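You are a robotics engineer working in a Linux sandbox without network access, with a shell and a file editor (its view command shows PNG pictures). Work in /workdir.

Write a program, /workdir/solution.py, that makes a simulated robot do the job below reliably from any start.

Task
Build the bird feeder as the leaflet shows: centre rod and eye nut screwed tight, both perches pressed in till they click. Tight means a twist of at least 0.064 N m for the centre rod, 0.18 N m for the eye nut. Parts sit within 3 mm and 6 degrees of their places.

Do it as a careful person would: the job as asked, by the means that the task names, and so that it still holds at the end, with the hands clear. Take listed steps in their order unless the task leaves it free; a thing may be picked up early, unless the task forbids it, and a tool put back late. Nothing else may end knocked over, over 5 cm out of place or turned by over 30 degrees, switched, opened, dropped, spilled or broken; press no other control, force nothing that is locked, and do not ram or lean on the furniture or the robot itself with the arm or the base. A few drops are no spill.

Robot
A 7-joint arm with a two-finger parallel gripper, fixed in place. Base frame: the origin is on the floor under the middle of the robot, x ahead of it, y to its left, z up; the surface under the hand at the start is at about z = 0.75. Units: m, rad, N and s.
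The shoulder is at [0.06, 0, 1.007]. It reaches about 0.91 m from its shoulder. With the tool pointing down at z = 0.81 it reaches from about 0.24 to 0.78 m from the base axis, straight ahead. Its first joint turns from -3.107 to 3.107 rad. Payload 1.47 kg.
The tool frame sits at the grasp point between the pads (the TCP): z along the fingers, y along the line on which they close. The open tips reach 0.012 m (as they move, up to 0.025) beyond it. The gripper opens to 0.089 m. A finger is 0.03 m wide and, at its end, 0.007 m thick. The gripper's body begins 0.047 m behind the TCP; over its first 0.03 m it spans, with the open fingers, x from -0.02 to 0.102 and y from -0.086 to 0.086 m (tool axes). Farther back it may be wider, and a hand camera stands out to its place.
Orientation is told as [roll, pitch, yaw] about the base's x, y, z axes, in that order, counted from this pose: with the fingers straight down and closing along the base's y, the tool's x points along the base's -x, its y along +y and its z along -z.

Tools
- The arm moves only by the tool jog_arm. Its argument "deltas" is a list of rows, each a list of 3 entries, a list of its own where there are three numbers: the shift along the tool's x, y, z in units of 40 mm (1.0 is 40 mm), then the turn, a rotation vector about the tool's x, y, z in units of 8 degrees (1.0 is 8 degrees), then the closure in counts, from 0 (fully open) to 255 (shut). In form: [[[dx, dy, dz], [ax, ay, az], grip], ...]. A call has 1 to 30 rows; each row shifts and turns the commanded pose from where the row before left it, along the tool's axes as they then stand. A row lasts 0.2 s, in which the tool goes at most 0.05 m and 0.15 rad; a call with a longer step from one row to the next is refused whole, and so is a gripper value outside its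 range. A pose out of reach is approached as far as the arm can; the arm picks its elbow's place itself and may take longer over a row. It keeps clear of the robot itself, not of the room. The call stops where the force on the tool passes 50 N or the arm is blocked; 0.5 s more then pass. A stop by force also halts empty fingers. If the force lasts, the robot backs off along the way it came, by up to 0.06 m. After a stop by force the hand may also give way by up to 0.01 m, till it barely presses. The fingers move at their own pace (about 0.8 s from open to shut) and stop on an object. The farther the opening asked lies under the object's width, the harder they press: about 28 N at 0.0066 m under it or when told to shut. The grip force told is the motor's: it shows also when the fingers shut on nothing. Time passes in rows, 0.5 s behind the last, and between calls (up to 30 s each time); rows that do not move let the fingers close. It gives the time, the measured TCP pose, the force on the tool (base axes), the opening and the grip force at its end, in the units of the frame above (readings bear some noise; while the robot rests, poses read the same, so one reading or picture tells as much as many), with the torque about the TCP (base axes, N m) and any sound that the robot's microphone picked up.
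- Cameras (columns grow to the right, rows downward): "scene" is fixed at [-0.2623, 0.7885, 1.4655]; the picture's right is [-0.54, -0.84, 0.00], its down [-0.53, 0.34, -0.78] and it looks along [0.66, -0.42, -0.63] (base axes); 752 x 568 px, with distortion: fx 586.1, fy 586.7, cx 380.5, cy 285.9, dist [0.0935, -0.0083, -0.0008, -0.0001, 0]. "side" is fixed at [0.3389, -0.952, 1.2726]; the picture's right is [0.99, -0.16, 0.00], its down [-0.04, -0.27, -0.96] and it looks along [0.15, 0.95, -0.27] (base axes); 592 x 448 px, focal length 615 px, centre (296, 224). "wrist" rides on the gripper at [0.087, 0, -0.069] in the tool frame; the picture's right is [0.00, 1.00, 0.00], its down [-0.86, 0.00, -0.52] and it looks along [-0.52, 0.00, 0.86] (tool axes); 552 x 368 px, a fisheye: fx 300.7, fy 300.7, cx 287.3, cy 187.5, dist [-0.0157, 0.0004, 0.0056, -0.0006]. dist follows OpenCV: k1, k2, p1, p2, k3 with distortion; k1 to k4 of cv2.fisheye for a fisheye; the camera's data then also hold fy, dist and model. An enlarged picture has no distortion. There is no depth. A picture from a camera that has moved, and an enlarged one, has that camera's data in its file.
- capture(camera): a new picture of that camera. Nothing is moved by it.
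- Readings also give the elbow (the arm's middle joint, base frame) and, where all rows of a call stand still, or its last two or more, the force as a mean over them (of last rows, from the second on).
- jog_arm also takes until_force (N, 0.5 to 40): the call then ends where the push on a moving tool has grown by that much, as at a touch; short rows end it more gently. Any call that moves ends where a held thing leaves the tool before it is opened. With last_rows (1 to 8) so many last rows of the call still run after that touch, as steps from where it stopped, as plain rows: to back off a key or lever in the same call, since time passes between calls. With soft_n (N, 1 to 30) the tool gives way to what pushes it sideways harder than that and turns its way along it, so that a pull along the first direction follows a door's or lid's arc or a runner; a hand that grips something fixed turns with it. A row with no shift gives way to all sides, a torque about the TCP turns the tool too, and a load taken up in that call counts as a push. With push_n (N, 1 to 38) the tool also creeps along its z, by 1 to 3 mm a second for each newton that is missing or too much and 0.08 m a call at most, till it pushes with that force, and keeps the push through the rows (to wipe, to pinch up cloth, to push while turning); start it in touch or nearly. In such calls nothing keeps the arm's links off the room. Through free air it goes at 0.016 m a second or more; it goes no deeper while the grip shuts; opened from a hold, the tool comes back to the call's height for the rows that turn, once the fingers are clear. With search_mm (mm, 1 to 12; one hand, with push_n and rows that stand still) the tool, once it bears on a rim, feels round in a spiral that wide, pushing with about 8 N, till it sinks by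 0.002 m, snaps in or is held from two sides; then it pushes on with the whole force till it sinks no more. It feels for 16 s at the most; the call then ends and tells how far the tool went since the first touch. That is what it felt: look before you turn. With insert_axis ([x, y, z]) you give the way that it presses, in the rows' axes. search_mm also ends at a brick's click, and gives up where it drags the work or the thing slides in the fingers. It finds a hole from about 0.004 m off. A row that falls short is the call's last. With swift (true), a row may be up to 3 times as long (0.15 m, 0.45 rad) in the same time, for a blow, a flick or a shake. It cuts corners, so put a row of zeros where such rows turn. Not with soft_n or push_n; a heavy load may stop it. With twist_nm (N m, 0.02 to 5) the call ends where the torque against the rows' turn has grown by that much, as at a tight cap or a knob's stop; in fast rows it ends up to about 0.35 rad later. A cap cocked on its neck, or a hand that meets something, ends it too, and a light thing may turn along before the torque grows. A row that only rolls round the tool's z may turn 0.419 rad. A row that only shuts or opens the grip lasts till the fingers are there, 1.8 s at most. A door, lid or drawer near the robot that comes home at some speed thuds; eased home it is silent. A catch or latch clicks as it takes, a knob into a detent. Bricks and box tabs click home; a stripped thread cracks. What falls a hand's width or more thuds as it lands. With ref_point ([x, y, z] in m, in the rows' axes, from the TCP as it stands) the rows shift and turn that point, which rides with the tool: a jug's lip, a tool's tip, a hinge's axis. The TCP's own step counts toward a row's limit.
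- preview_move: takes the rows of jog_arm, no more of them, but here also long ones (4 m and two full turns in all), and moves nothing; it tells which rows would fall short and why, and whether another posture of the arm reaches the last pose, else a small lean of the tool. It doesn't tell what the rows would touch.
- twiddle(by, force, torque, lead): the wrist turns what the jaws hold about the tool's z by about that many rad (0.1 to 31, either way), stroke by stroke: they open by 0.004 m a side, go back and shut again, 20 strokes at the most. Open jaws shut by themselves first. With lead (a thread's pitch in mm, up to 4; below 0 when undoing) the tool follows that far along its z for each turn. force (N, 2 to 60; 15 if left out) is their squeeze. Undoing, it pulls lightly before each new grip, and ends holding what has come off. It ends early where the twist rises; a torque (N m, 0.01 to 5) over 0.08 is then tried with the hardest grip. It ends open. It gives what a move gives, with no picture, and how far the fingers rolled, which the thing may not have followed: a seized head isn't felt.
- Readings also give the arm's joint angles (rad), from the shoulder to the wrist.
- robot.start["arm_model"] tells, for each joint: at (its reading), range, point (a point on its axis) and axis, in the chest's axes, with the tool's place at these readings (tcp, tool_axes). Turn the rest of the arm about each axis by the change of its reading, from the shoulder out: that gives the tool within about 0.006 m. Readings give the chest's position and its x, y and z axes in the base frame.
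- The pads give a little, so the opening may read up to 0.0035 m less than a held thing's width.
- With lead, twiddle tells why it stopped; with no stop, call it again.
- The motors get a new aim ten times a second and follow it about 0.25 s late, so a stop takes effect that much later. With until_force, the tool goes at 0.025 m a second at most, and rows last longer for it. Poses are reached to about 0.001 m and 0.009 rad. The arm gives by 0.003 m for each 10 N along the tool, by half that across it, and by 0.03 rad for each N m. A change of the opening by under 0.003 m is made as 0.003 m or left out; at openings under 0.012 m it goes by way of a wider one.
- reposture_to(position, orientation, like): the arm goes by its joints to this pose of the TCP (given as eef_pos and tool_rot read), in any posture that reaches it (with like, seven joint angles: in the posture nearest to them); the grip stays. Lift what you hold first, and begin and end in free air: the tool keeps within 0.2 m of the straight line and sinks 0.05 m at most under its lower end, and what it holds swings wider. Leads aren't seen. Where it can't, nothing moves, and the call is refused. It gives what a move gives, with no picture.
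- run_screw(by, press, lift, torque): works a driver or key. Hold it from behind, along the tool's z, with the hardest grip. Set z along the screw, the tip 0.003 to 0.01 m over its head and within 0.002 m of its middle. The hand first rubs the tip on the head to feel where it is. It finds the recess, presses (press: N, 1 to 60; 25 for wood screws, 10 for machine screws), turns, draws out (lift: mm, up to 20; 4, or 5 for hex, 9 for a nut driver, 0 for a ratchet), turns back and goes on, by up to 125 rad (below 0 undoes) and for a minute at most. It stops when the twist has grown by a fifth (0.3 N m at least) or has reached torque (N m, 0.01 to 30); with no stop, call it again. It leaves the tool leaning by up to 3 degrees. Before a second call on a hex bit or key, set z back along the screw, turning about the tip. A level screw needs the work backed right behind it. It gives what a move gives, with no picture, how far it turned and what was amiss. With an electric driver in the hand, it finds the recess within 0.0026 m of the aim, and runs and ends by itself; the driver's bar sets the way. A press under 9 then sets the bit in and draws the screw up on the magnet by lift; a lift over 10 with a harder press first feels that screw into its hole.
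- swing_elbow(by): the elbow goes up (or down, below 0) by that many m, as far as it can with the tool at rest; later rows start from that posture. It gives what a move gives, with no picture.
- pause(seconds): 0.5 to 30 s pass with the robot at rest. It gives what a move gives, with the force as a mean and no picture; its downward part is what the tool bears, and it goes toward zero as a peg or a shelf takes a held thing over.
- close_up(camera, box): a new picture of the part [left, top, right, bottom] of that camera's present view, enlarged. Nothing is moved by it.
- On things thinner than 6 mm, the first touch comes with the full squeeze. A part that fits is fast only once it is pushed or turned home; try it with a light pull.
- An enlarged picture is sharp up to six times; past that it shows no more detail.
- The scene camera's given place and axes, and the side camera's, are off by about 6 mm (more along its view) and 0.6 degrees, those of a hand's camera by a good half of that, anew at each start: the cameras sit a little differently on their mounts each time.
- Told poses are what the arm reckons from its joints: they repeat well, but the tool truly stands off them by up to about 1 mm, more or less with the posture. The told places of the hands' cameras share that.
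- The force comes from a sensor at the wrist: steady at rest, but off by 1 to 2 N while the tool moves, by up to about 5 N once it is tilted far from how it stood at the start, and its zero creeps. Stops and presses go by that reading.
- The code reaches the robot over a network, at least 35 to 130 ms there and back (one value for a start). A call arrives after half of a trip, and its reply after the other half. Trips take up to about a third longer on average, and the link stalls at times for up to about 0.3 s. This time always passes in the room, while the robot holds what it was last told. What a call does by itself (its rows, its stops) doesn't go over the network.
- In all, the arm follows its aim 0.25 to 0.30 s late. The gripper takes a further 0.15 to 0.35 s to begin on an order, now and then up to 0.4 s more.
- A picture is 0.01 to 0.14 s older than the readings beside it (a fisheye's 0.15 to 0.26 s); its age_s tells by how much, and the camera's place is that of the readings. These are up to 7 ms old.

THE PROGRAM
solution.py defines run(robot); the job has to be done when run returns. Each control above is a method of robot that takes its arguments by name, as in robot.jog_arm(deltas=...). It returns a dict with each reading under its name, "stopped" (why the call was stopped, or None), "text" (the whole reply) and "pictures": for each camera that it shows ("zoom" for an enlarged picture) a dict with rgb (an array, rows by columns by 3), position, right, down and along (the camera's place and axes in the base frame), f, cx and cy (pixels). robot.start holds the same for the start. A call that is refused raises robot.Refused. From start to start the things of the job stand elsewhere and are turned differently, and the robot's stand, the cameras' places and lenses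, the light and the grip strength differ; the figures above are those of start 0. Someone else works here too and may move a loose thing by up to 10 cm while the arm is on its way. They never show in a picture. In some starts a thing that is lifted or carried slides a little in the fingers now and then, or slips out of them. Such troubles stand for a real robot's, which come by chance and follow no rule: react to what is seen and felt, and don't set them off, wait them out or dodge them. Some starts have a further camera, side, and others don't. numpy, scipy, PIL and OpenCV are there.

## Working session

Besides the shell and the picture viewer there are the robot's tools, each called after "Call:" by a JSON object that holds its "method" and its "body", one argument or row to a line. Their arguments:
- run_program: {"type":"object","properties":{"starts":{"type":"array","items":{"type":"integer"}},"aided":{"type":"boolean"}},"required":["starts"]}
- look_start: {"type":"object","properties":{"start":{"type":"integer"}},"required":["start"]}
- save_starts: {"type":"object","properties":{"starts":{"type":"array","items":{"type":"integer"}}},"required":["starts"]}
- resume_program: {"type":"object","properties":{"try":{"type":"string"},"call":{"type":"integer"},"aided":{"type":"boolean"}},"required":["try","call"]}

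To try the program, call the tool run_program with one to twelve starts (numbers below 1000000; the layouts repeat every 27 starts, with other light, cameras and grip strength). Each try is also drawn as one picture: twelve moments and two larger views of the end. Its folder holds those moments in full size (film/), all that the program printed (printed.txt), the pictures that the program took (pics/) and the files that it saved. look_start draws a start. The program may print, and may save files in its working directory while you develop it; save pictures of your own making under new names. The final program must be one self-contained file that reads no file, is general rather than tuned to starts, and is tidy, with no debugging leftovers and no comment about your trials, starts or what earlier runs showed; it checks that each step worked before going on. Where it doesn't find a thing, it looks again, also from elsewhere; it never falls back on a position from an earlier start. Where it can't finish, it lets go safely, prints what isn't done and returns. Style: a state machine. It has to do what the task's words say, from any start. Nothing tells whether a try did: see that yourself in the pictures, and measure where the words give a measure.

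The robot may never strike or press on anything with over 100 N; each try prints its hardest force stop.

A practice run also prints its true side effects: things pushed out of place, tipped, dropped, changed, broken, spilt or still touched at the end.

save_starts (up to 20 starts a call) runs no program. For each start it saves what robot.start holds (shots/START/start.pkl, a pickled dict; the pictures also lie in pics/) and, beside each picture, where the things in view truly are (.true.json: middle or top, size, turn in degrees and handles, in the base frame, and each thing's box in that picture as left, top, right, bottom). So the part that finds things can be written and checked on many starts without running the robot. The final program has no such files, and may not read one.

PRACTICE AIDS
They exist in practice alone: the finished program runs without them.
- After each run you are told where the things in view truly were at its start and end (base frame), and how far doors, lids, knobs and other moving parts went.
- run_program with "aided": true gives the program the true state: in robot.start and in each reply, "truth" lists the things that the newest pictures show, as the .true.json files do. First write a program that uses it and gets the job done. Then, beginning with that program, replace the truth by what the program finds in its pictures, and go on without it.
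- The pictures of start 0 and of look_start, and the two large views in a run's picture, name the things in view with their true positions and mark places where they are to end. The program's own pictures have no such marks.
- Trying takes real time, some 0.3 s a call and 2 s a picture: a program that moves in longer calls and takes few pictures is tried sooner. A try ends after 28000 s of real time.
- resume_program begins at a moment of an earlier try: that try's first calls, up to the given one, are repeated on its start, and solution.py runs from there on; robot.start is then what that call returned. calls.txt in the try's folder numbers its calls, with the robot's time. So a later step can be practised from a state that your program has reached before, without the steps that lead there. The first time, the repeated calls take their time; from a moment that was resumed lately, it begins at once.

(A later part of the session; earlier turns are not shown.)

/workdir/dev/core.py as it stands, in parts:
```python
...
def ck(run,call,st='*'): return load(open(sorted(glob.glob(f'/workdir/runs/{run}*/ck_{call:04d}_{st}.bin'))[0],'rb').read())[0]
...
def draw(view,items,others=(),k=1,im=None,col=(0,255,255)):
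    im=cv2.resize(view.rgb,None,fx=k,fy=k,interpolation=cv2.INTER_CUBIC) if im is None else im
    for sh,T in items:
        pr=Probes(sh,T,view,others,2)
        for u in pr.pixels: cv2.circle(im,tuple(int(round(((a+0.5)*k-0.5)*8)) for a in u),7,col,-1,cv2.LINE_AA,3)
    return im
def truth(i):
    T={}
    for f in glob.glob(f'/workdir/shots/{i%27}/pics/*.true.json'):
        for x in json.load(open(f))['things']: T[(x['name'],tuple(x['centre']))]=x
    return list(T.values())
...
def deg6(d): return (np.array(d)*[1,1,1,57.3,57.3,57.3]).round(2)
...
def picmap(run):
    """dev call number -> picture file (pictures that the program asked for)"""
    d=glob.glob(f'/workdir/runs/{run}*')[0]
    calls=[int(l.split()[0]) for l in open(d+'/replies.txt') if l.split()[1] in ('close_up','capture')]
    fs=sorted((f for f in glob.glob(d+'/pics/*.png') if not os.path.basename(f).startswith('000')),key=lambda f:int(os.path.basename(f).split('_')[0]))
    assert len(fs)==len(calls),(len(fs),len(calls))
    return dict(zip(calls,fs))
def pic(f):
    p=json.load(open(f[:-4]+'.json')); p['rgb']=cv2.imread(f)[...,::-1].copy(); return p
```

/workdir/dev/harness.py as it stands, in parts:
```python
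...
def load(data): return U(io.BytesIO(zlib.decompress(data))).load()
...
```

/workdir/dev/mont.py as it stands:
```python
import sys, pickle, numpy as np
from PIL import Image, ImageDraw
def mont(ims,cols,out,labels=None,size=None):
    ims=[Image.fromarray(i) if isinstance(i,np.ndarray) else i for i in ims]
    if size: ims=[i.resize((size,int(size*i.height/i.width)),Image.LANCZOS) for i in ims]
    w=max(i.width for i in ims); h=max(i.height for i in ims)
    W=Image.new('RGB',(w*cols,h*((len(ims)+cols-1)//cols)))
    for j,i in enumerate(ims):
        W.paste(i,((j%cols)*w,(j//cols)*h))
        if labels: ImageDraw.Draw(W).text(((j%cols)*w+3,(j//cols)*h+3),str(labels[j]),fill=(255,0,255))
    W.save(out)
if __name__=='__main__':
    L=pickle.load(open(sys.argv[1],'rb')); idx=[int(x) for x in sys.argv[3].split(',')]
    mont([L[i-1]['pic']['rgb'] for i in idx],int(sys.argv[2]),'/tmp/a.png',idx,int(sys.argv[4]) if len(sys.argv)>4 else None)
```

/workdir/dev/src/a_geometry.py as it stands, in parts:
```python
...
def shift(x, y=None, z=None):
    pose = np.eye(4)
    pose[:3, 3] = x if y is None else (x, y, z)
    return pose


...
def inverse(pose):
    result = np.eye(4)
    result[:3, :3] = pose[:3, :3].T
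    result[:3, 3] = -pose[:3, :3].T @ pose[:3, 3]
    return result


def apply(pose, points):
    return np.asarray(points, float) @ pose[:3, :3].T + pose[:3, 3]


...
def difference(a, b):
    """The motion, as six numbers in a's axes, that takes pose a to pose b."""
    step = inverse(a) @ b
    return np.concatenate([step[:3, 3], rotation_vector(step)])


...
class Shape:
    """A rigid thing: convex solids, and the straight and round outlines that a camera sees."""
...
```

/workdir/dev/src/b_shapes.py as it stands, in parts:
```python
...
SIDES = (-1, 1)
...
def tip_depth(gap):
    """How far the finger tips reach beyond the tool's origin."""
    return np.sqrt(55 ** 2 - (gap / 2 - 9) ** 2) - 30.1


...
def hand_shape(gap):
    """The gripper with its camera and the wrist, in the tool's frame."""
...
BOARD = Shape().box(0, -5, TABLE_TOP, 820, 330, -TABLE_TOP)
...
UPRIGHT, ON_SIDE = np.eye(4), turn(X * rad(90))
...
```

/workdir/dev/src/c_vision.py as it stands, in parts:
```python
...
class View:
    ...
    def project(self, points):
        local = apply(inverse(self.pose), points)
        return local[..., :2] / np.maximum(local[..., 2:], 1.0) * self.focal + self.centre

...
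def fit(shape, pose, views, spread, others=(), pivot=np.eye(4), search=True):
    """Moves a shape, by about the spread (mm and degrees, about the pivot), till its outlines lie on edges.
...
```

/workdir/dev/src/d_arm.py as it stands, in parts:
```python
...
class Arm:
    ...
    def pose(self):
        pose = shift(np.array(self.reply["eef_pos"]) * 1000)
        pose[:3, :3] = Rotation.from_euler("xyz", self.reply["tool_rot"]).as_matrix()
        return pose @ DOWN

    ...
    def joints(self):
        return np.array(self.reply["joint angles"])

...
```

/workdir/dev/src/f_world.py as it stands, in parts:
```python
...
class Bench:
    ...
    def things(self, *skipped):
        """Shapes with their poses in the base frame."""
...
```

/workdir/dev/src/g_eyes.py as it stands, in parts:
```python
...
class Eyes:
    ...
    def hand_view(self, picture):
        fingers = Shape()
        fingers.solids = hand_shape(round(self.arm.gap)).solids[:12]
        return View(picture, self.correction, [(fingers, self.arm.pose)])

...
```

View /tmp/a.png

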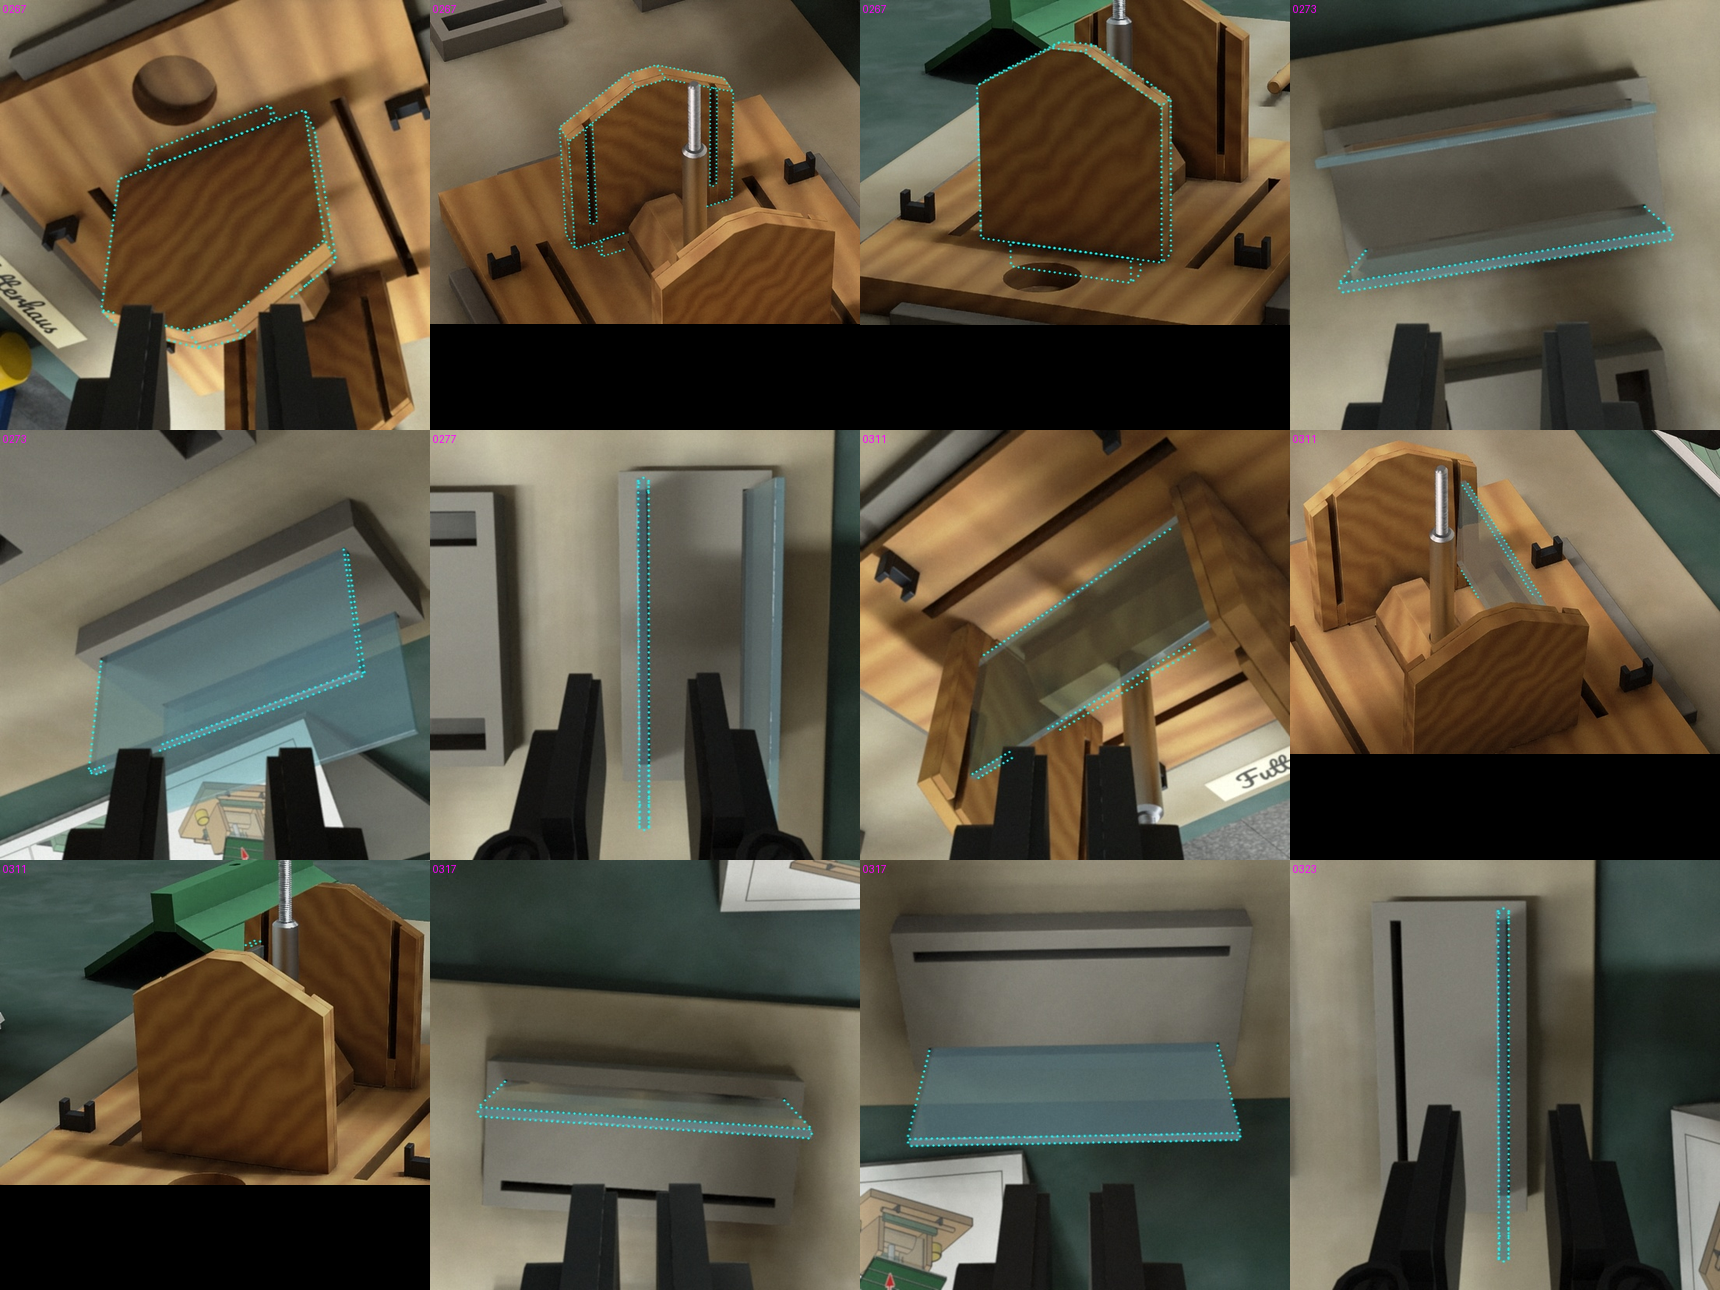

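```bash
cd /workdir/dev; cat > /tmp/t.py <<'EOF'
import sys; sys.path.insert(0,'/workdir/dev')
from core import *
seen=set()
for t in truth(9):
    if t['name'] not in seen: seen.add(t['name']); print({k:v for k,v in t.items() if k!='box'})
pm=picmap('024_start9'); ks=[k for k in sorted(pm) if 305<=k<=378]; print(ks)
from PIL import Image
mont([Image.open(pm[k]) for k in ks if k in (ks[0],ks[1],ks[2]) or k>350][:9],3,'/tmp/a.png',None,600)
EOF
python /tmp/t.py; for s in 7 17 18 20 22 23 16; do grep -A2 "slide_in" /workdir/runs/024_start$s/trace.txt | grep down; done
```

```text
{'name': 'seed wedge', 'centre': [0.182, 0.395, 0.78], 'size': [0.088, 0.036, 0.036], 'yaw': -60.0, 'tilt': 0, 'foot_top_z': [0.762, 0.798]}
{'name': 'gable wall', 'centre': [0.088, 0.689, 0.82], 'size': [0.012, 0.09, 0.108], 'yaw': -45.0, 'tilt': 0, 'foot_top_z': [0.766, 0.874]}
{'name': 'clear pane', 'centre': [0.182, 0.727, 0.796], 'size': [0.107, 0.003, 0.06], 'yaw': -45.0, 'tilt': 0, 'foot_top_z': [0.766, 0.826]}
{'name': 'trough board', 'centre': [0.449, 0.152, 0.78], 'size': [0.124, 0.006, 0.028], 'yaw': -45.0, 'tilt': 0, 'foot_top_z': [0.766, 0.794]}
{'name': 'seed cup', 'centre': [0.221, 0.283, 0.766], 'size': [0.034, 0.034, 0.032], 'yaw': -40.0, 'tilt': 90, 'foot_top_z': [0.746, 0.787]}
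{'name': 'feeder roof', 'centre': [0.672, 0.344, 0.784], 'size': [0.164, 0.128, 0.057], 'yaw': -55.0, 'tilt': 5, 'foot_top_z': [0.75, 0.819]}
{'name': 'centre rod', 'centre': [0.134, 0.509, 0.835], 'size': [0.012, 0.012, 0.147], 'yaw': -45.0, 'tilt': 0, 'foot_top_z': [0.762, 0.909]}
{'name': 'perch', 'centre': [0.52, 0.209, 0.775], 'size': [0.17, 0.009, 0.009], 'yaw': -45.0, 'tilt': 0, 'foot_top_z': [0.77, 0.779]}
{'name': 'eye nut', 'centre': [0.081, 0.503, 0.769], 'size': [0.034, 0.018, 0.048], 'yaw': -62.0, 'tilt': 102, 'foot_top_z': [0.755, 0.783]}
{'name': 'feeder floor', 'centre': [0.332, 0.46, 0.778], 'size': [0.24, 0.19, 0.032], 'yaw': -45.0, 'tilt': 0, 'foot_top_z': [0.762, 0.794]}
{'name': 'feeder project board', 'centre': [0.329, 0.456, 0.764], 'size': [0.82, 0.33, 0.028], 'yaw': -45.0, 'tilt': 0, 'foot_top_z': [0.75, 0.778]}
[309, 310, 311, 314, 317, 323, 328, 329, 330, 335, 336, 337, 338, 355, 356, 357, 362, 366, 371, 376]
    down 0.26 [0.15 0.01 0.26 0.06 0.02 0.06] [-0.8 -1.3  4.1] 2.90 
    down 0.23 [-0.01 -0.11  0.23  0.45  0.32 -0.24] [-0.4  0.3  0.1] 2.90 stopped in row 15: t
    down -0.47 [-0.11  0.22 -0.47 -0.17  0.24  0.23] [ 0.3 -0.4  2. ] 2.60 
    down -0.18 [ 0.3   0.41 -0.18 -0.07  0.12 -0.08] [-0.9  0.7  4.1] 2.60 
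    down -0.70 [-0.46  0.59 -0.7   0.02  0.29  0.22] [ 0.2 -0.2  2. ] 2.90 
    down -0.12 [ 0.27  0.62 -0.12  0.   -0.06 -0.18] [-0.2 -0.1  3.7] 2.90 
    down -0.19 [-0.17 -0.02 -0.19 -0.23  0.01  0.3 ] [ 0.4 -0.3  0.5] 2.90 stopped in row 15: t
    down 0.67 [ 0.51  0.37  0.67 -0.14 -0.21 -0.29] [ 0.5 -0.2  0.8] 2.90 stopped in row 15: t
    down -0.30 [-0.71  0.13 -0.3  -0.1   0.32 -0.  ] [-0.7 -0.6  2.8] 2.90 
    down 0.17 [ 0.41 -0.07  0.17  0.23  0.07  0.33] [-0.2  0.   0.3] 2.90 stopped in row 15: t
    down 1.21 [-0.26  0.12  1.21 -0.29  0.06  0.17] [-0.5  0.   0.4] 2.90 stopped in row 15: t
    down 1.62 [-0.22  0.26  1.62 -0.24  0.2   0.16] [ 0.5 -0.3  1. ] 2.90 stopped in row 15: t
    down 0.67 [-1.74  0.26  0.67  0.05 -0.03 -0.4 ] [-1.4  1.   3.4] 2.90 
```

View /tmp/a.png

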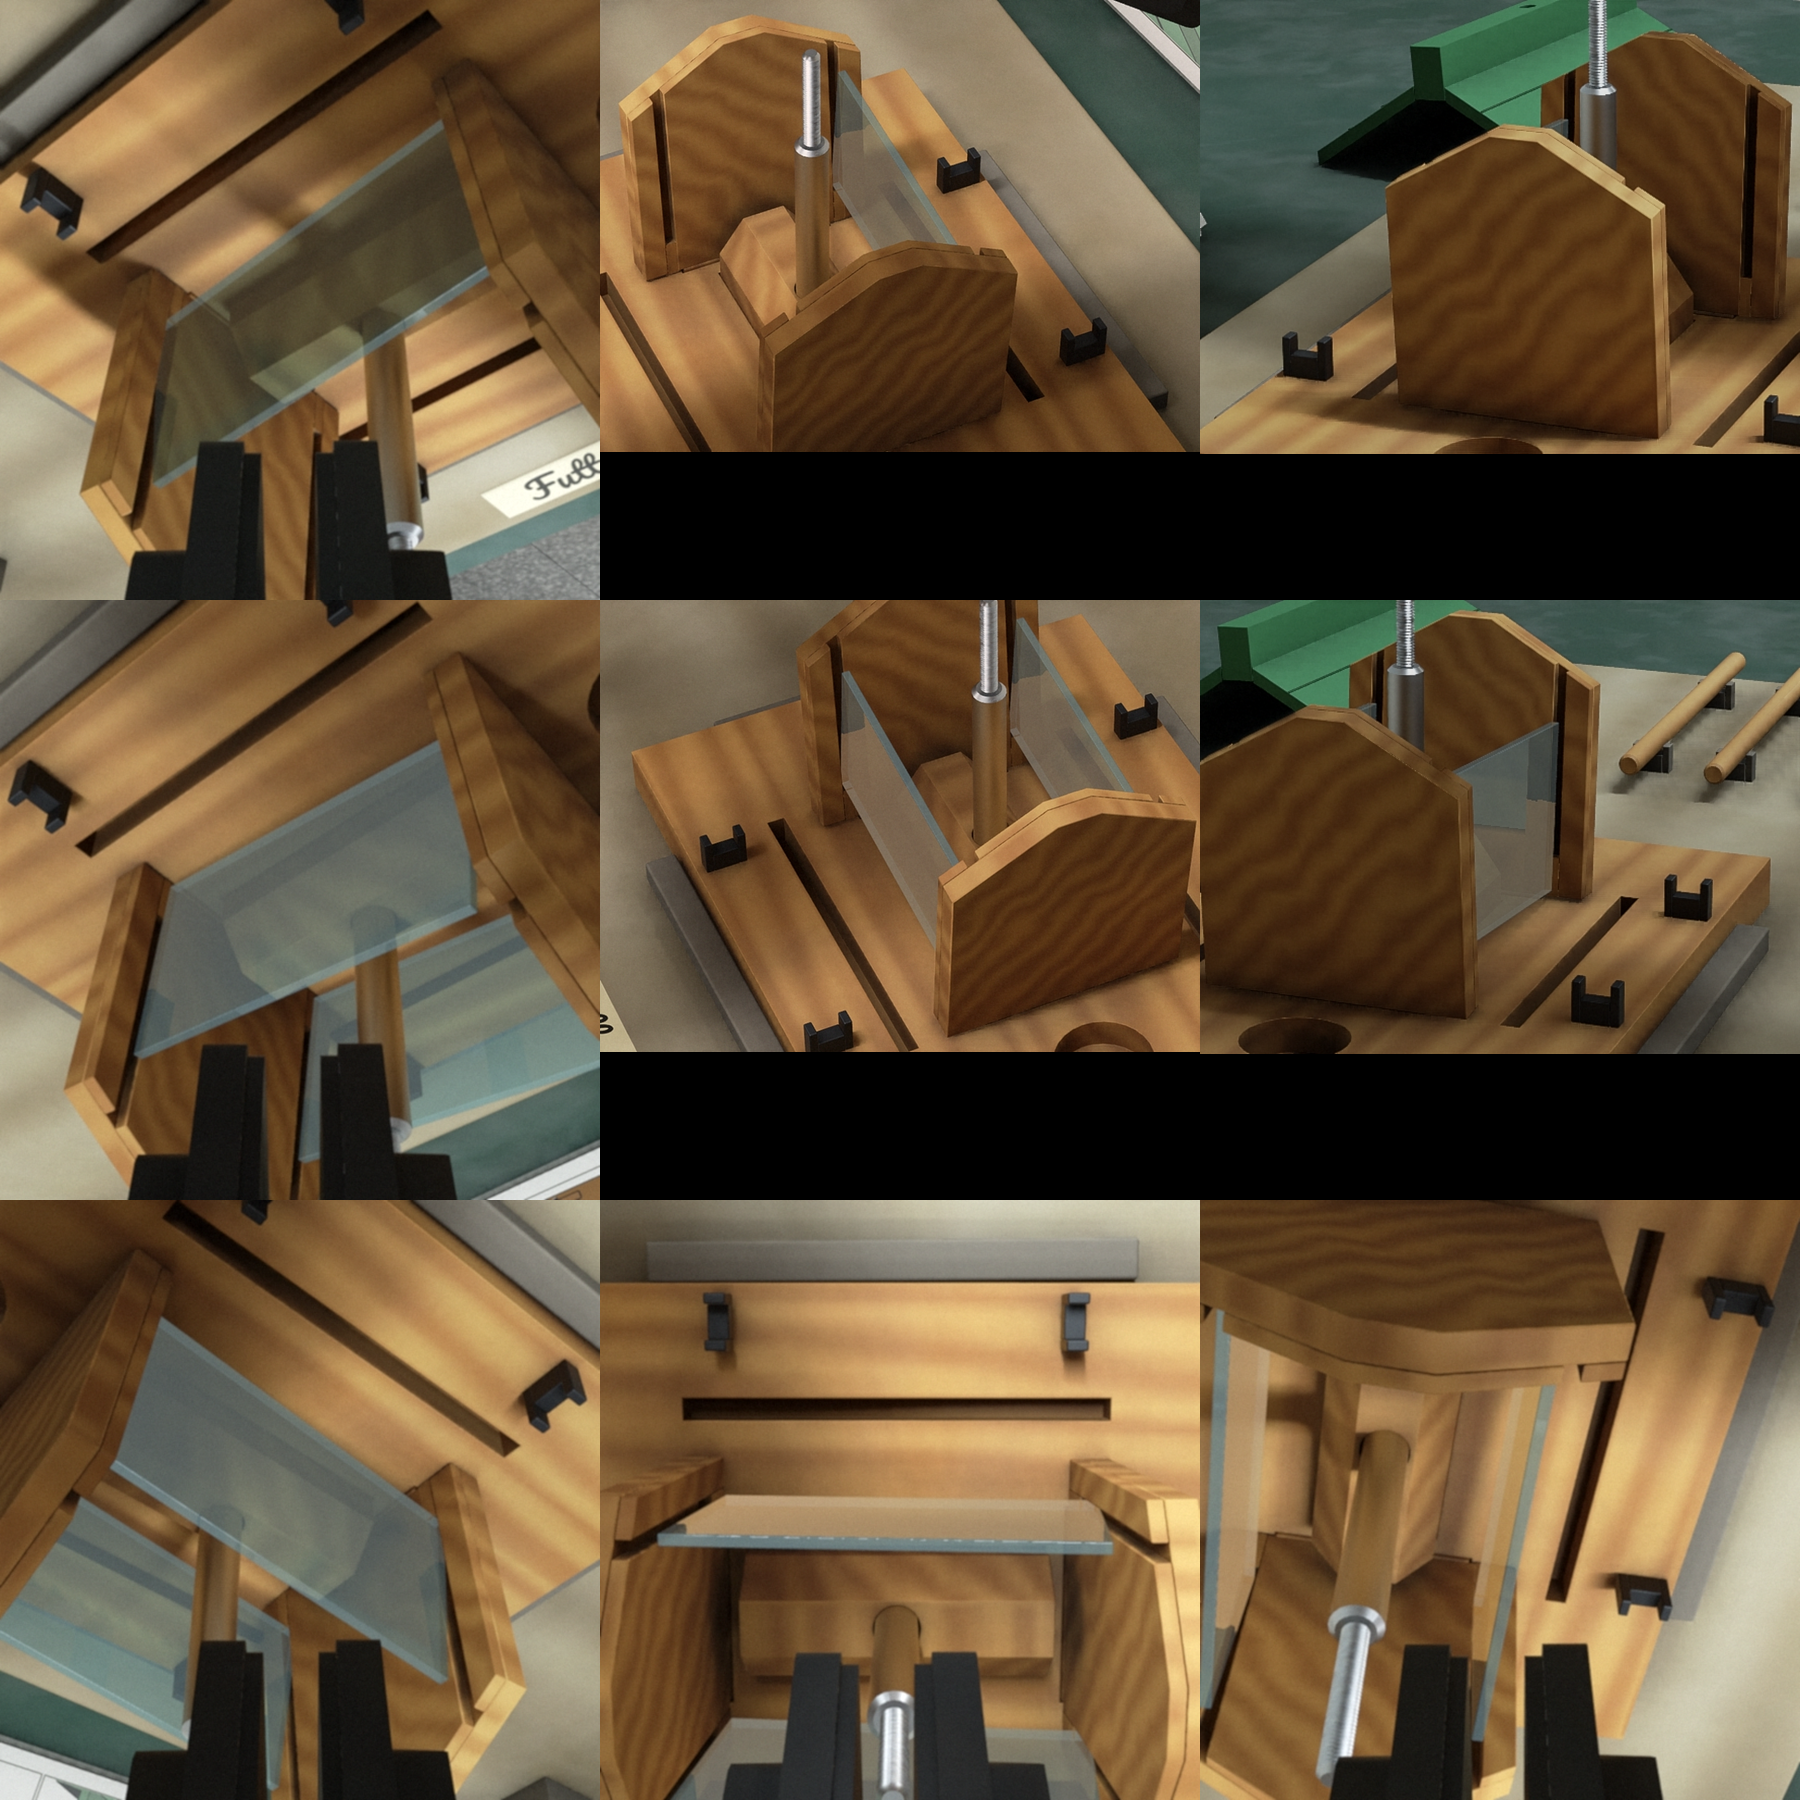

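```bash
cd /workdir/dev; cat > t23.py <<'EOF'
from core import *
import re
for run in ['024_start9','024_start7','024_start17','024_start18','024_start20','024_start22','024_start23','024_start16']:
    for f in sorted(glob.glob(f'/workdir/runs/{run}/ck_*_slide_in.bin'))[:2]:
        c=int(f.split('ck_')[1][:4]); b=ck(run,c,'slide_in'); pm=picmap(run)
        part=b.part; T=b.arm.pose@b.pilot.held; B=b.bench.board
        v=b.eyes.hand_view(pic(pm[c-2])); vf=b.eyes.hand_view(pic(pm[c-3]))
        s=fit(part.shape,T,[v],(0.5,1.5,0.5,0.3,0.3,0.5),b.bench.things(part,BOARD),shift(0,0,30))
        d=apply(inverse(B),apply(s.pose,[(53,0,0),(-53,0,0)]))-apply(inverse(B),apply(T,[(53,0,0),(-53,0,0)]))
        out=[]
        for g in b.bench.parts[2:4]:
            sg=fit(g.shape,b.bench.pose(g),[vf],(0.4,1,0.2,0.1,0.3,0.3),[*b.bench.things(g,part,BOARD),(part.shape,T)])
            out.append((round(sg.share,2),int(sg.length),(apply(inverse(B),apply(sg.pose,(6,0,94)))-apply(g.pose,(6,0,94))).round(1)))
        print(run,c,'pane dy',d[:,1].round(2),round(s.share,2),'gables',out, deg6(difference(UPRIGHT,b.eyes.correction)) if c<320 else '')
EOF
python t23.py | sed 's/np.float64//g; s/array//g'
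```

```text
024_start9 293 pane dy [1.56 1.56] 0.9 gables [((0.89), 75, ([ 0.2, -0.4,  0. ])), ((0.72), 109, ([-0.1,  0. , -0. ]))] [ 1.32 -1.6  -6.5   0.24  0.12  0.22]
024_start9 338 pane dy [1.36 1.31] 0.9 gables [((0.47), 57, ([ 1.1, -1.5,  0.1])), ((0.52), 90, ([ 0.5,  0.8, -0. ]))] 
024_start7 325 pane dy [1.05 0.72] 0.7 gables [((0.72), 119, ([-0.4,  0.3, -0. ])), ((0.84), 58, ([-0.1,  0. ,  0. ]))] 
024_start7 371 pane dy [1.02 0.73] 0.71 gables [((0.77), 121, ([-0. ,  0.6,  0. ])), ((0.68), 20, ([-0.4,  0.4,  0.1]))] 
024_start17 294 pane dy [-1.3 -1. ] 0.84 gables [((0.78), 120, ([-0.4, -0.1,  0. ])), ((0.87), 58, ([-0.3,  0.2,  0. ]))] [ 1.04  2.19 -4.45 -0.21  0.14  0.1 ]
024_start17 342 pane dy [-1.27 -1.1 ] 0.87 gables [((0.74), 121, ([0.1, 0.2, 0. ])), ((0.75), 32, ([-0.3, -0.5,  0. ]))] 
024_start18 327 pane dy [-0.68 -0.38] 0.77 gables [((0.71), 124, ([0.2, 0.2, 0. ])), ((0.86), 56, ([-0.1, -0.5,  0. ]))] 
024_start18 374 pane dy [-0.7  -0.44] 0.78 gables [((0.69), 124, ([ 0.2, -0.2,  0.1])), ((0.84), 28, ([-0.3, -0.4,  0. ]))] 
024_start20 319 pane dy [ 0.04 -0.1 ] 0.88 gables [((0.75), 120, ([ 0.2, -0.2,  0. ])), ((0.9), 52, ([-0.2,  0.1,  0. ]))] [ 2.26 -1.75 -2.77  0.09  0.25 -0.13]
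024_start20 363 pane dy [ 0.05 -0.05] 0.9 gables [((0.73), 123, ([-0. ,  0.3,  0.1])), ((0.87), 27, ([-0.2, -0.5,  0. ]))] 
024_start22 288 pane dy [0.86 0.9 ] 0.84 gables [((0.76), 124, ([ 0. ,  0.2, -0. ])), ((0.86), 56, ([-0.1,  0.1,  0. ]))] [ 1.08  2.69  3.82  0.17 -0.07 -0.02]
024_start22 333 pane dy [0.81 0.86] 0.83 gables [((0.78), 124, ([0.1, 0.7, 0. ])), ((0.75), 27, ([-0.1, -0.1,  0. ]))] Traceback (most recent call last):
  File "/workdir/dev/t23.py", line 7, in <module>
    v=b.eyes.hand_view(pic(pm[c-2])); vf=b.eyes.hand_view(pic(pm[c-3]))
                                                              ~~^^^^^
KeyError: 278
```

```bash
cd /workdir/dev; cat > t24.py <<'EOF'
from core import *
from PIL import Image
ims=[]
for run in ['024_start9','024_start17']:
    f=sorted(glob.glob(f'/workdir/runs/{run}/ck_*_slide_in.bin'))[0]
    c=int(f.split('ck_')[1][:4]); b=ck(run,c,'slide_in'); pm=picmap(run)
    v=b.eyes.hand_view(pic(pm[c-2])); v.blockers=[]
    sh=Shape(); sh.solids=hand_shape(round(b.arm.gap)).solids[:4]; sh.lines=[e for s in sh.solids for e in s.edges]
    im=(np.clip((v.rgb/255.)**0.5,0,1)*255).astype(np.uint8)
    im=cv2.resize(im,None,fx=2,fy=2,interpolation=cv2.INTER_CUBIC)
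    im=draw(v,[(sh,b.arm.pose)],k=2,im=im)
    u=v.project(apply(b.arm.pose,(0,0,10)))*2
    print(v.size,v.focal,u)
    ims.append(Image.fromarray(im[max(int(u[1])-250,0):int(u[1])+450,max(int(u[0])-300,0):int(u[0])+300]))
mont(ims,2,'/tmp/a.png',None,700)
EOF
python t24.py
```

```text
[552 552] 509.5 [547.3  698.58]
[552 552] 609.8 [531.18 563.87]
```

View /tmp/a.png

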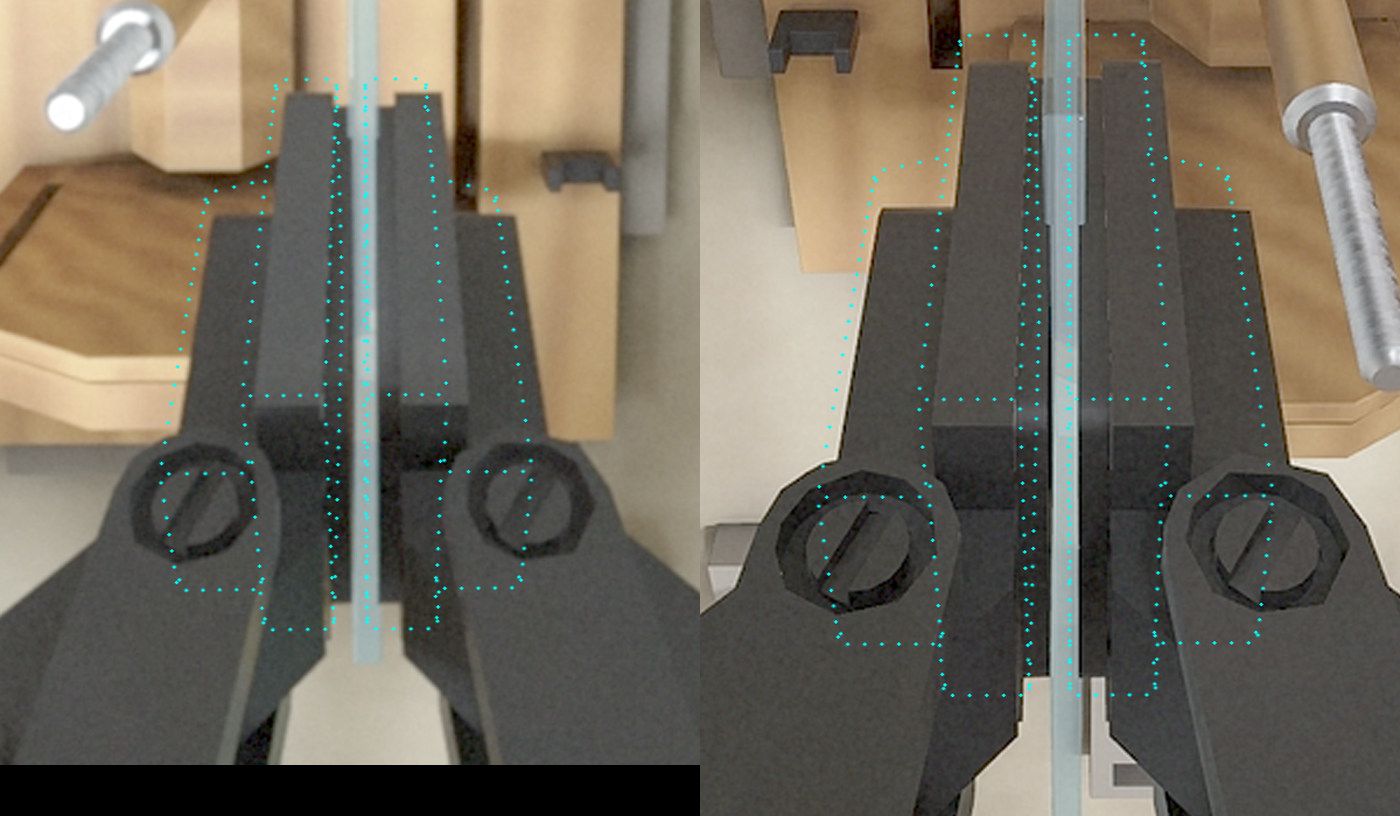

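```bash
cd /workdir/dev; cat > t24.py <<'EOF'
from core import *
def fshape(gap,p=(6.6,13.5,-9.5,0)):
    sh=Shape(); t=tip_depth(gap)
    for s in SIDES:
        for x,y0,y1,z0,z1 in ((15,1.8,p[0],t,t-37),(7.5,p[0]+1,p[1],t+p[2],t-38)):
            c=np.array((x,s*(gap/2+y1),z0)); sh.lines+=[(c,c*(1,1,0)+z1*Z),(c,c*(1,0,1)+s*(gap/2+y0)*Y)]
    return sh
for run in ['024_start9','024_start7','024_start17','024_start18','024_start20','024_start22','024_start23','024_start16']:
    pm=picmap(run); res=[]
    for f in sorted(glob.glob(f'/workdir/runs/{run}/ck_*_slide_in.bin'))[:1]+sorted(glob.glob(f'/workdir/runs/{run}/ck_*_lower.bin'))[:1]+sorted(glob.glob(f'/workdir/runs/{run}/ck_*_tilt_in.bin'))[2:4]:
        c=int(f.split('ck_')[1][:4]); b=ck(run,c,f[:-4].split('ck_')[1][5:]); 
        k=[k for k in range(c,c-4,-1) if k in pm and json.load(open(pm[k][:-4]+'.json'))['position'][2]<1.2][0]
        v=b.eyes.hand_view(pic(pm[k])); part=b.part; T=b.arm.pose@b.pilot.held
        pads=inverse(b.pilot.held)@shift(0,0,15)
        s=fit(part.shape,T,[v],(0.5,2,0.5,1,0.3,1),b.bench.things(part,BOARD),pads)
        v.blockers=[]
        fs=fit(fshape(b.arm.gap),b.arm.pose,[v],(2,2.5,0.3,0.01,0.01,0.01))
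        print(run[4:],part.name[-12:].ljust(12),'fingers',round(fs.share,2),int(fs.length),deg6(difference(b.arm.pose,fs.pose))[:3],'part',round(s.share,2),deg6(difference(T@pads,s.pose@pads))[[1,3,5]])
EOF
python t24.py
```

```text
start9 first pane   fingers 0.31 58 [0.46 3.03 0.04] part 0.16 [ 1.32 -0.34  0.82]
start9 centre rod   fingers 0.32 42 [ 0.15 -0.14 -0.02] part 0.37 [-3.75  0.41  0.  ]
start9 trough board fingers 0.24 55 [ 0.02  0.56 -0.01] part 0.42 [-0.1  -0.03 -0.16]
start9 trough board fingers 0.21 55 [ 0.7   2.32 -0.01] part 0.44 [ 0.58 -0.04 -0.09]
start7 first pane   fingers 0.79 92 [ 0.06 -1.07  0.01] part 0.7 [-1.05 -0.1  -0.18]
start7 centre rod   fingers 0.77 92 [ 0.39 -1.21 -0.06] part 0.72 [-1.22 -0.24  0.  ]
start7 trough board fingers 0.64 48 [-0.77  0.74 -0.05] part 0.96 [ 0.49 -0.1   0.25]
start7 trough board fingers 0.68 50 [-0.66  0.33 -0.07] part 0.78 [ 0.63 -0.99 -0.18]
start17 first pane   fingers 0.77 88 [ 1.3   1.18 -0.01] part 0.84 [ 1.18 -0.07  0.16]
start17 centre rod   fingers 0.79 92 [0.28 1.22 0.04] part 0.75 [1.25 0.42 0.  ]
start17 trough board fingers 0.64 46 [-1.13 -0.22 -0.03] part 0.98 [-0.3  -1.01 -0.62]
start17 trough board fingers 0.6 48 [-0.74 -0.9  -0.02] part 0.95 [-0.37  0.24 -0.35]
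start18 first pane   fingers 0.8 96 [ 1.39  0.73 -0.09] part 0.77 [0.76 0.2  0.17]
start18 centre rod   fingers 0.74 97 [ 1.47 -0.37 -0.01] part 0.71 [-0.5  -0.12 -0.  ]
start18 trough board fingers 0.61 43 [-1.23  0.25 -0.03] part 0.94 [0.33 1.1  0.15]
start18 trough board fingers 0.62 38 [-2.29  0.41 -0.07] part 0.74 [-0.02  0.74  0.07]
start20 first pane   fingers 0.82 96 [ 1.41 -0.11  0.05] part 0.88 [-0.07 -0.07 -0.08]
start20 centre rod   fingers 0.81 97 [ 0.59 -0.76 -0.02] part 0.77 [-0.83  0.02  0.  ]
start20 trough board fingers 0.73 30 [-2.15  0.17 -0.07] part 0.95 [ 0.51 -0.67 -0.11]
start20 trough board fingers 0.77 26 [-2.13  0.22 -0.06] part 0.98 [ 0.61 -0.18 -0.32]
start22 first pane   fingers 0.83 98 [ 0.59 -0.89  0.18] part 0.84 [-0.9  -0.05  0.02]
start22 centre rod   fingers 0.78 100 [-0.51 -0.84  0.12] part 0.74 [-0.98 -0.18  0.  ]
start22 trough board fingers 0.69 48 [0.41 1.29 0.07] part 0.97 [ 1.28 -1.2  -0.24]
start22 trough board fingers 0.64 44 [ 0.5   1.12 -0.05] part 0.98 [ 1.01 -1.14 -0.13]
start23 first pane   fingers 0.79 102 [-0.72 -0.3  -0.08] part 0.81 [-0.25 -0.3  -0.15]
start23 centre rod   fingers 0.79 104 [-0.7  -0.54  0.03] part 0.71 [-0.67 -0.18 -0.  ]
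start23 trough board fingers 0.66 42 [-0.63  0.33 -0.07] part 0.95 [ 0.5   0.02 -0.13]
start23 trough board fingers 0.58 42 [-0.89  0.66 -0.06] part 0.94 [ 0.66 -0.04 -0.37]
start16 first pane   fingers 0.55 47 [ 0.24 -0.39 -0.  ] part 0.33 [-1.5  -0.06 -0.02]
start16 centre rod   fingers 0.6 42 [ 0.33 -1.01  0.02] part 0.47 [-1.41  1.03  0.  ]
```

```bash
cd /workdir/dev; cat > t24.py <<'EOF'
from core import *
def fshape(gap,p=(6.6,13.5,-9.5,0)):
    sh=Shape(); t=tip_depth(gap)
    for s in SIDES:
        for x,y0,y1,z0,z1 in ((15,1.8,p[0],t,t-37),(7.5,p[0]+1,p[1],t+p[2],t-38)):
            c=np.array((x,s*(gap/2+y1),z0)); sh.lines+=[(c,c*(1,1,0)+z1*Z),(c,c*(1,0,1)+s*(gap/2+y0)*Y)]
    return sh
for run in sys.argv[1:]:
    pm=picmap(run); res=[]
    for f in sorted(glob.glob(f'/workdir/runs/{run}/ck_*.bin')):
        c=int(f.split('ck_')[1][:4]); st=f[:-4].split('ck_')[1][5:]
        if st not in ('slide_in','lower','tilt_in','carry'): continue
        b=ck(run,c,st); ks=[k for k in range(c,c-3,-1) if k in pm and np.linalg.norm(np.array(pic(pm[k])['position'])*1000-b.arm.pose[:3,3])<150]
        if not ks: continue
        v=b.eyes.hand_view(pic(pm[ks[-1]])); part=b.part; v.blockers=[]
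        fs=fit(fshape(b.arm.gap),b.arm.pose,[v],(2,2.5,0.3,0.01,0.01,0.01))
        print(run[4:],st[:5],part.name[-12:].ljust(12),'fingers',round(fs.share,2),int(fs.length),deg6(difference(b.arm.pose,fs.pose))[:2],'cam',apply(inverse(b.arm.pose),v.told[:3,3]),'y up',b.arm.pose[2,1].round(2),'j',b.arm.joints[[0,4,5,6]],b.arm.gap)
print(json.load(open(pm[ks[-1]][:-4]+'.json')))
EOF
python t24.py 024_start7 024_start18 | cut -c1-170
```

```text
start7 carry centre rod   fingers 0.75 92 [ 0.83 -1.3 ] cam [ 86.67  -1.17 -69.96] y up 0.0 j [0.93 0.03 0.86 1.57] 11.6
start7 lower centre rod   fingers 0.77 92 [ 0.39 -1.21] cam [ 86.21  -1.   -69.83] y up 0.0 j [0.74 0.01 0.92 1.16] 11.6
start7 carry seed wedge   fingers 0.69 117 [ 0.03 -0.04] cam [ 85.89   0.06 -69.56] y up -0.0 j [0.94 0.66 0.   2.47] 36.0
start7 lower seed wedge   fingers 0.67 117 [ 0.32 -1.09] cam [ 86.11  -0.8  -69.57] y up 0.0 j [0.49 0.43 1.31 1.03] 36.0
start7 carry t gable wall fingers 0.73 92 [ 1.03 -0.65] cam [ 87.55  -0.5  -69.58] y up 0.0 j [1.22 0.02 0.95 0.36] 12.0
start7 tilt_ t gable wall fingers 0.8 92 [ 1.08 -0.8 ] cam [ 87.61  -0.65 -69.9 ] y up -0.0 j [ 0.9   0.09  0.94 -0.31] 12.0
start7 carry d gable wall fingers 0.74 86 [ 1.44 -0.49] cam [ 87.9   -0.26 -69.91] y up 0.01 j [ 1.09 -0.08  0.95  0.6 ] 12.0
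start7 tilt_ d gable wall fingers 0.8 86 [ 1.01 -0.78] cam [ 87.47  -0.51 -69.94] y up -0.0 j [ 0.75  0.01  0.91 -0.03] 12.0
start7 carry first pane   fingers 0.79 90 [ 0.21 -1.13] cam [ 86.34  -0.93 -70.13] y up -0.0 j [1.25 0.07 0.95 1.87] 2.9
start7 slide first pane   fingers 0.79 92 [ 0.06 -1.07] cam [ 86.33  -0.82 -69.73] y up -0.0 j [0.98 0.07 1.06 1.33] 2.9
start7 carry second pane  fingers 0.76 90 [ 0.07 -1.18] cam [ 86.13  -0.88 -70.11] y up 0.01 j [1.3  0.18 1.05 1.79] 2.9
start7 slide second pane  fingers 0.8 91 [-0.29 -1.02] cam [ 85.92  -0.72 -69.93] y up -0.0 j [0.54 0.   1.01 1.35] 2.9
start7 carry trough board fingers 0.69 50 [ 0.14 -1.02] cam [ 86.68  -0.73 -69.87] y up 0.0 j [ 0.45 -0.55  0.5   1.45] 6.0
start7 tilt_ trough board fingers 0.64 48 [-0.77  0.74] cam [ 87.31   0.97 -69.96] y up -0.0 j [ 0.32  0.32  1.04 -2.14] 6.0
start7 carry trough board fingers 0.68 54 [ 0.2  -1.26] cam [ 86.63  -1.03 -69.86] y up 0.0 j [ 0.29 -0.64  0.47  1.48] 6.0
start7 tilt_ trough board fingers 0.68 50 [-0.66  0.33] cam [ 87.42   0.87 -69.69] y up 0.0 j [ 0.51  0.44  0.95 -2.34] 6.0
start7 carry rst seed cup fingers 0.62 115 [ 0.22 -0.65] cam [ 85.59  -0.48 -69.8 ] y up -0.0 j [0.56 0.04 0.98 2.24] 32.800000000000004
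start7 tilt_ rst seed cup fingers 0.62 116 [ 0.77 -0.71] cam [ 86.2   -0.49 -69.85] y up 0.0 j [ 0.44 -0.    0.76  1.24] 32.800000000000004
start7 carry ond seed cup fingers 0.65 116 [ 2.23 -0.8 ] cam [ 87.82  -0.62 -69.74] y up 0.0 j [ 0.48 -0.2   0.95 -0.03] 33.099999999999994
start7 tilt_ ond seed cup fingers 0.63 115 [1.37 0.77] cam [ 87.04   1.1  -69.99] y up -0.0 j [ 0.35 -0.15  0.74 -1.41] 33.099999999999994
start7 carry first perch  fingers 0.8 58 [-0.19 -1.23] cam [ 86.34  -0.94 -69.96] y up 0.0 j [0.12 0.01 0.88 0.88] 8.8
start7 lower first perch  fingers 0.75 57 [ 0.02 -1.05] cam [ 86.25  -0.79 -69.95] y up 0.18 j [ 0.58 -0.1   1.13  1.52] 8.8
start7 carry second perch fingers 0.81 58 [-0.11 -1.23] cam [ 86.41  -1.05 -69.98] y up 0.0 j [0.08 0.01 0.84 0.83] 8.8
start7 lower second perch fingers 0.75 58 [-0.07 -0.98] cam [ 86.01  -0.75 -69.74] y up -0.17 j [0.36 0.14 0.42 1.28] 8.8
start7 carry roof         fingers 0.76 53 [ 1.08 -1.23] cam [ 86.33  -0.9  -70.  ] y up 0.0 j [0.43 0.2  1.1  0.92] 16.0
start7 lower roof         fingers 0.77 53 [ 0.7  -1.15] cam [ 85.71  -0.82 -70.  ] y up 0.0 j [ 0.77 -0.01  1.09  1.43] 16.0
start7 carry eye nut      fingers 0.66 71 [-1.35 -0.43] cam [ 86.1   -0.62 -69.26] y up 0.0 j [1.2  1.28 0.7  0.7 ] 32.800000000000004
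start7 carry eye nut      fingers 0.66 150 [0.91 0.95] cam [ 86.49   1.19 -70.14] y up -0.0 j [ 1.55  0.02  0.71 -1.62] 6.0
start7 lower eye nut      fingers 0.69 151 [ 0.39 -1.07] cam [ 85.85  -1.   -69.83] y up -0.0 j [0.92 0.   1.12 1.42] 6.0
start18 carry centre rod   fingers 0.74 97 [1.95 0.37] cam [ 87.73   0.05 -69.94] y up -0.0 j [0.96 0.03 0.86 2.34] 11.6
start18 lower centre rod   fingers 0.74 97 [ 1.47 -0.37] cam [ 87.44  -0.52 -69.82] y up -0.01 j [ 0.79 -0.02  0.92  2.44] 11.6
start18 carry seed wedge   fingers 0.6 116 [ 1.04 -0.67] cam [ 86.83  -0.85 -69.9 ] y up -0.01 j [ 1.58 -0.87  0.46 -1.59] 36.0
start18 lower seed wedge   fingers 0.62 116 [1.85 0.46] cam [ 87.33   0.12 -70.47] y up -0.0 j [0.74 0.47 1.2  1.18] 36.0
start18 carry t gable wall fingers 0.75 97 [-0.09  1.09] cam [ 86.27   0.77 -69.83] y up -0.0 j [1.35 0.02 0.99 0.53] 12.0
start18 tilt_ t gable wall fingers 0.73 96 [0.03 1.43] cam [ 86.34   0.99 -69.86] y up 0.0 j [ 1.    0.04  0.92 -0.08] 12.0
start18 carry d gable wall fingers 0.73 92 [0.11 1.39] cam [ 86.56   1.05 -69.73] y up 0.0 j [ 1.29 -0.1   1.03  0.76] 12.0
start18 tilt_ d gable wall fingers 0.77 92 [-0.15  0.97] cam [ 86.21   0.59 -70.04] y up 0.01 j [ 0.93 -0.01  0.92  0.2 ] 12.0
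start18 carry first pane   fingers 0.78 96 [1.32 0.65] cam [ 87.54   0.43 -69.98] y up -0.0 j [1.4  0.11 1.03 2.  ] 2.9
start18 slide first pane   fingers 0.8 96 [1.39 0.73] cam [ 87.69   0.43 -69.58] y up -0.0 j [1.07 0.04 1.05 1.55] 2.9
start18 carry second pane  fingers 0.77 96 [1.36 0.62] cam [ 87.61   0.33 -69.95] y up -0.0 j [1.44 0.22 1.14 1.93] 2.9
start18 slide second pane  fingers 0.79 96 [1.47 0.73] cam [ 87.82   0.41 -69.53] y up -0.0 j [0.78 0.   1.01 1.57] 2.9
start18 carry trough board fingers 0.66 38 [-0.16  0.53] cam [ 87.67   0.34 -69.64] y up -0.0 j [ 0.39 -0.62  0.58  1.71] 6.0
start18 tilt_ trough board fingers 0.61 43 [-1.23  0.25] cam [ 85.66  -0.35 -70.33] y up 0.0 j [ 0.45  0.36  0.92 -2.01] 6.0
start18 carry trough board fingers 0.67 38 [-0.33  0.89] cam [ 87.55   0.66 -69.64] y up 0.0 j [ 0.29 -0.64  0.55  1.7 ] 6.0
start18 tilt_ trough board fingers 0.62 38 [-2.29  0.41] cam [ 86.06  -0.44 -70.02] y up -0.0 j [ 0.82  0.5   0.86 -2.2 ] 6.0
start18 carry rst seed cup fingers 0.63 112 [ 1.98 -0.5 ] cam [ 87.52  -0.63 -69.99] y up -0.0 j [ 0.46 -0.02  0.73  2.52] 32.800000000000004
start18 tilt_ rst seed cup fingers 0.67 111 [2.17 0.46] cam [ 87.75   0.15 -69.81] y up -0.0 j [ 0.5  -0.06  0.72  1.49] 32.800000000000004
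start18 carry ond seed cup fingers 0.64 109 [2.15 0.58] cam [ 87.71   0.29 -70.01] y up 0.0 j [0.58 0.07 0.63 1.69] 33.5
start18 carry ond seed cup fingers 0.57 110 [0.81 0.84] cam [ 86.34   0.49 -70.31] y up -0.42 j [ 0.79  0.4   1.31 -0.47] 33.5
start18 carry ond seed cup fingers 0.58 109 [0.54 1.13] cam [ 86.05   0.76 -70.18] y up -0.43 j [ 0.79  0.41  1.32 -0.49] 33.5
start18 tilt_ ond seed cup fingers 0.66 108 [ 0.08 -0.24] cam [ 85.79  -0.72 -70.  ] y up 0.0 j [ 1.04 -0.01  0.74 -1.31] 33.5
start18 carry first perch  fingers 0.81 62 [1.32 0.43] cam [ 87.89   0.16 -69.8 ] y up -0.0 j [0.27 0.02 0.77 1.01] 8.8
start18 lower first perch  fingers 0.8 62 [1.5  0.89] cam [ 87.69   0.64 -69.6 ] y up 0.17 j [ 0.7  -0.08  1.12  1.67] 8.8
start18 carry second perch fingers 0.77 61 [0.78 0.73] cam [ 87.4    0.44 -69.82] y up 0.01 j [ 0.2  -0.01  0.74  1.  ] 8.8
start18 lower second perch fingers 0.77 61 [1.19 0.64] cam [ 87.82   0.29 -69.67] y up -0.17 j [0.5  0.1  0.43 1.59] 8.8
start18 carry roof         fingers 0.75 56 [1.6  1.07] cam [ 86.9    0.77 -69.77] y up -0.0 j [ 0.49  0.22  1.2  -0.18] 16.0
start18 lower roof         fingers 0.77 56 [2.41 0.48] cam [ 87.54   0.34 -70.23] y up -0.0 j [ 1.03 -0.    1.09  1.64] 16.0
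start18 carry eye nut      fingers 0.71 152 [1.59 0.01] cam [ 87.91  -0.2  -69.66] y up 0.15 j [ 0.72 -0.01  1.31  1.93] 17.9
start18 carry eye nut      fingers 0.66 154 [-0.4   0.24] cam [ 85.63  -0.3  -70.01] y up 0.06 j [ 1.25  0.05  0.37 -0.62] 17.9
start18 carry eye nut      fingers 0.68 154 [-0.7   0.16] cam [ 85.62  -0.35 -70.18] y up -0.05 j [ 1.36  0.27  0.49 -0.82] 17.9
start18 carry eye nut      fingers 0.6 87 [-1.42 -0.31] cam [ 87.06   0.02 -70.47] y up 0.0 j [1.11 1.64 0.31 1.  ] 32.800000000000004
start18 carry eye nut      fingers 0.67 162 [ 0.79 -0.54] cam [ 86.25  -0.8  -69.74] y up -0.0 j [ 1.43 -0.02  0.72 -1.55] 6.0
start18 lower eye nut      fingers 0.68 162 [1.88 0.59] cam [ 87.33   0.43 -69.9 ] y up 0.01 j [0.93 0.   1.13 1.64] 6.0
{'position': [0.4305, 0.2908, 1.044], 'right': [-0.7068, -0.7074, 0.0064], 'down': [-0.6036, 0.6079, 0.5159], 'along': [-0.3688, 0.3607, -0.8566], 'f': 1011.9, 'cx': 265.
```

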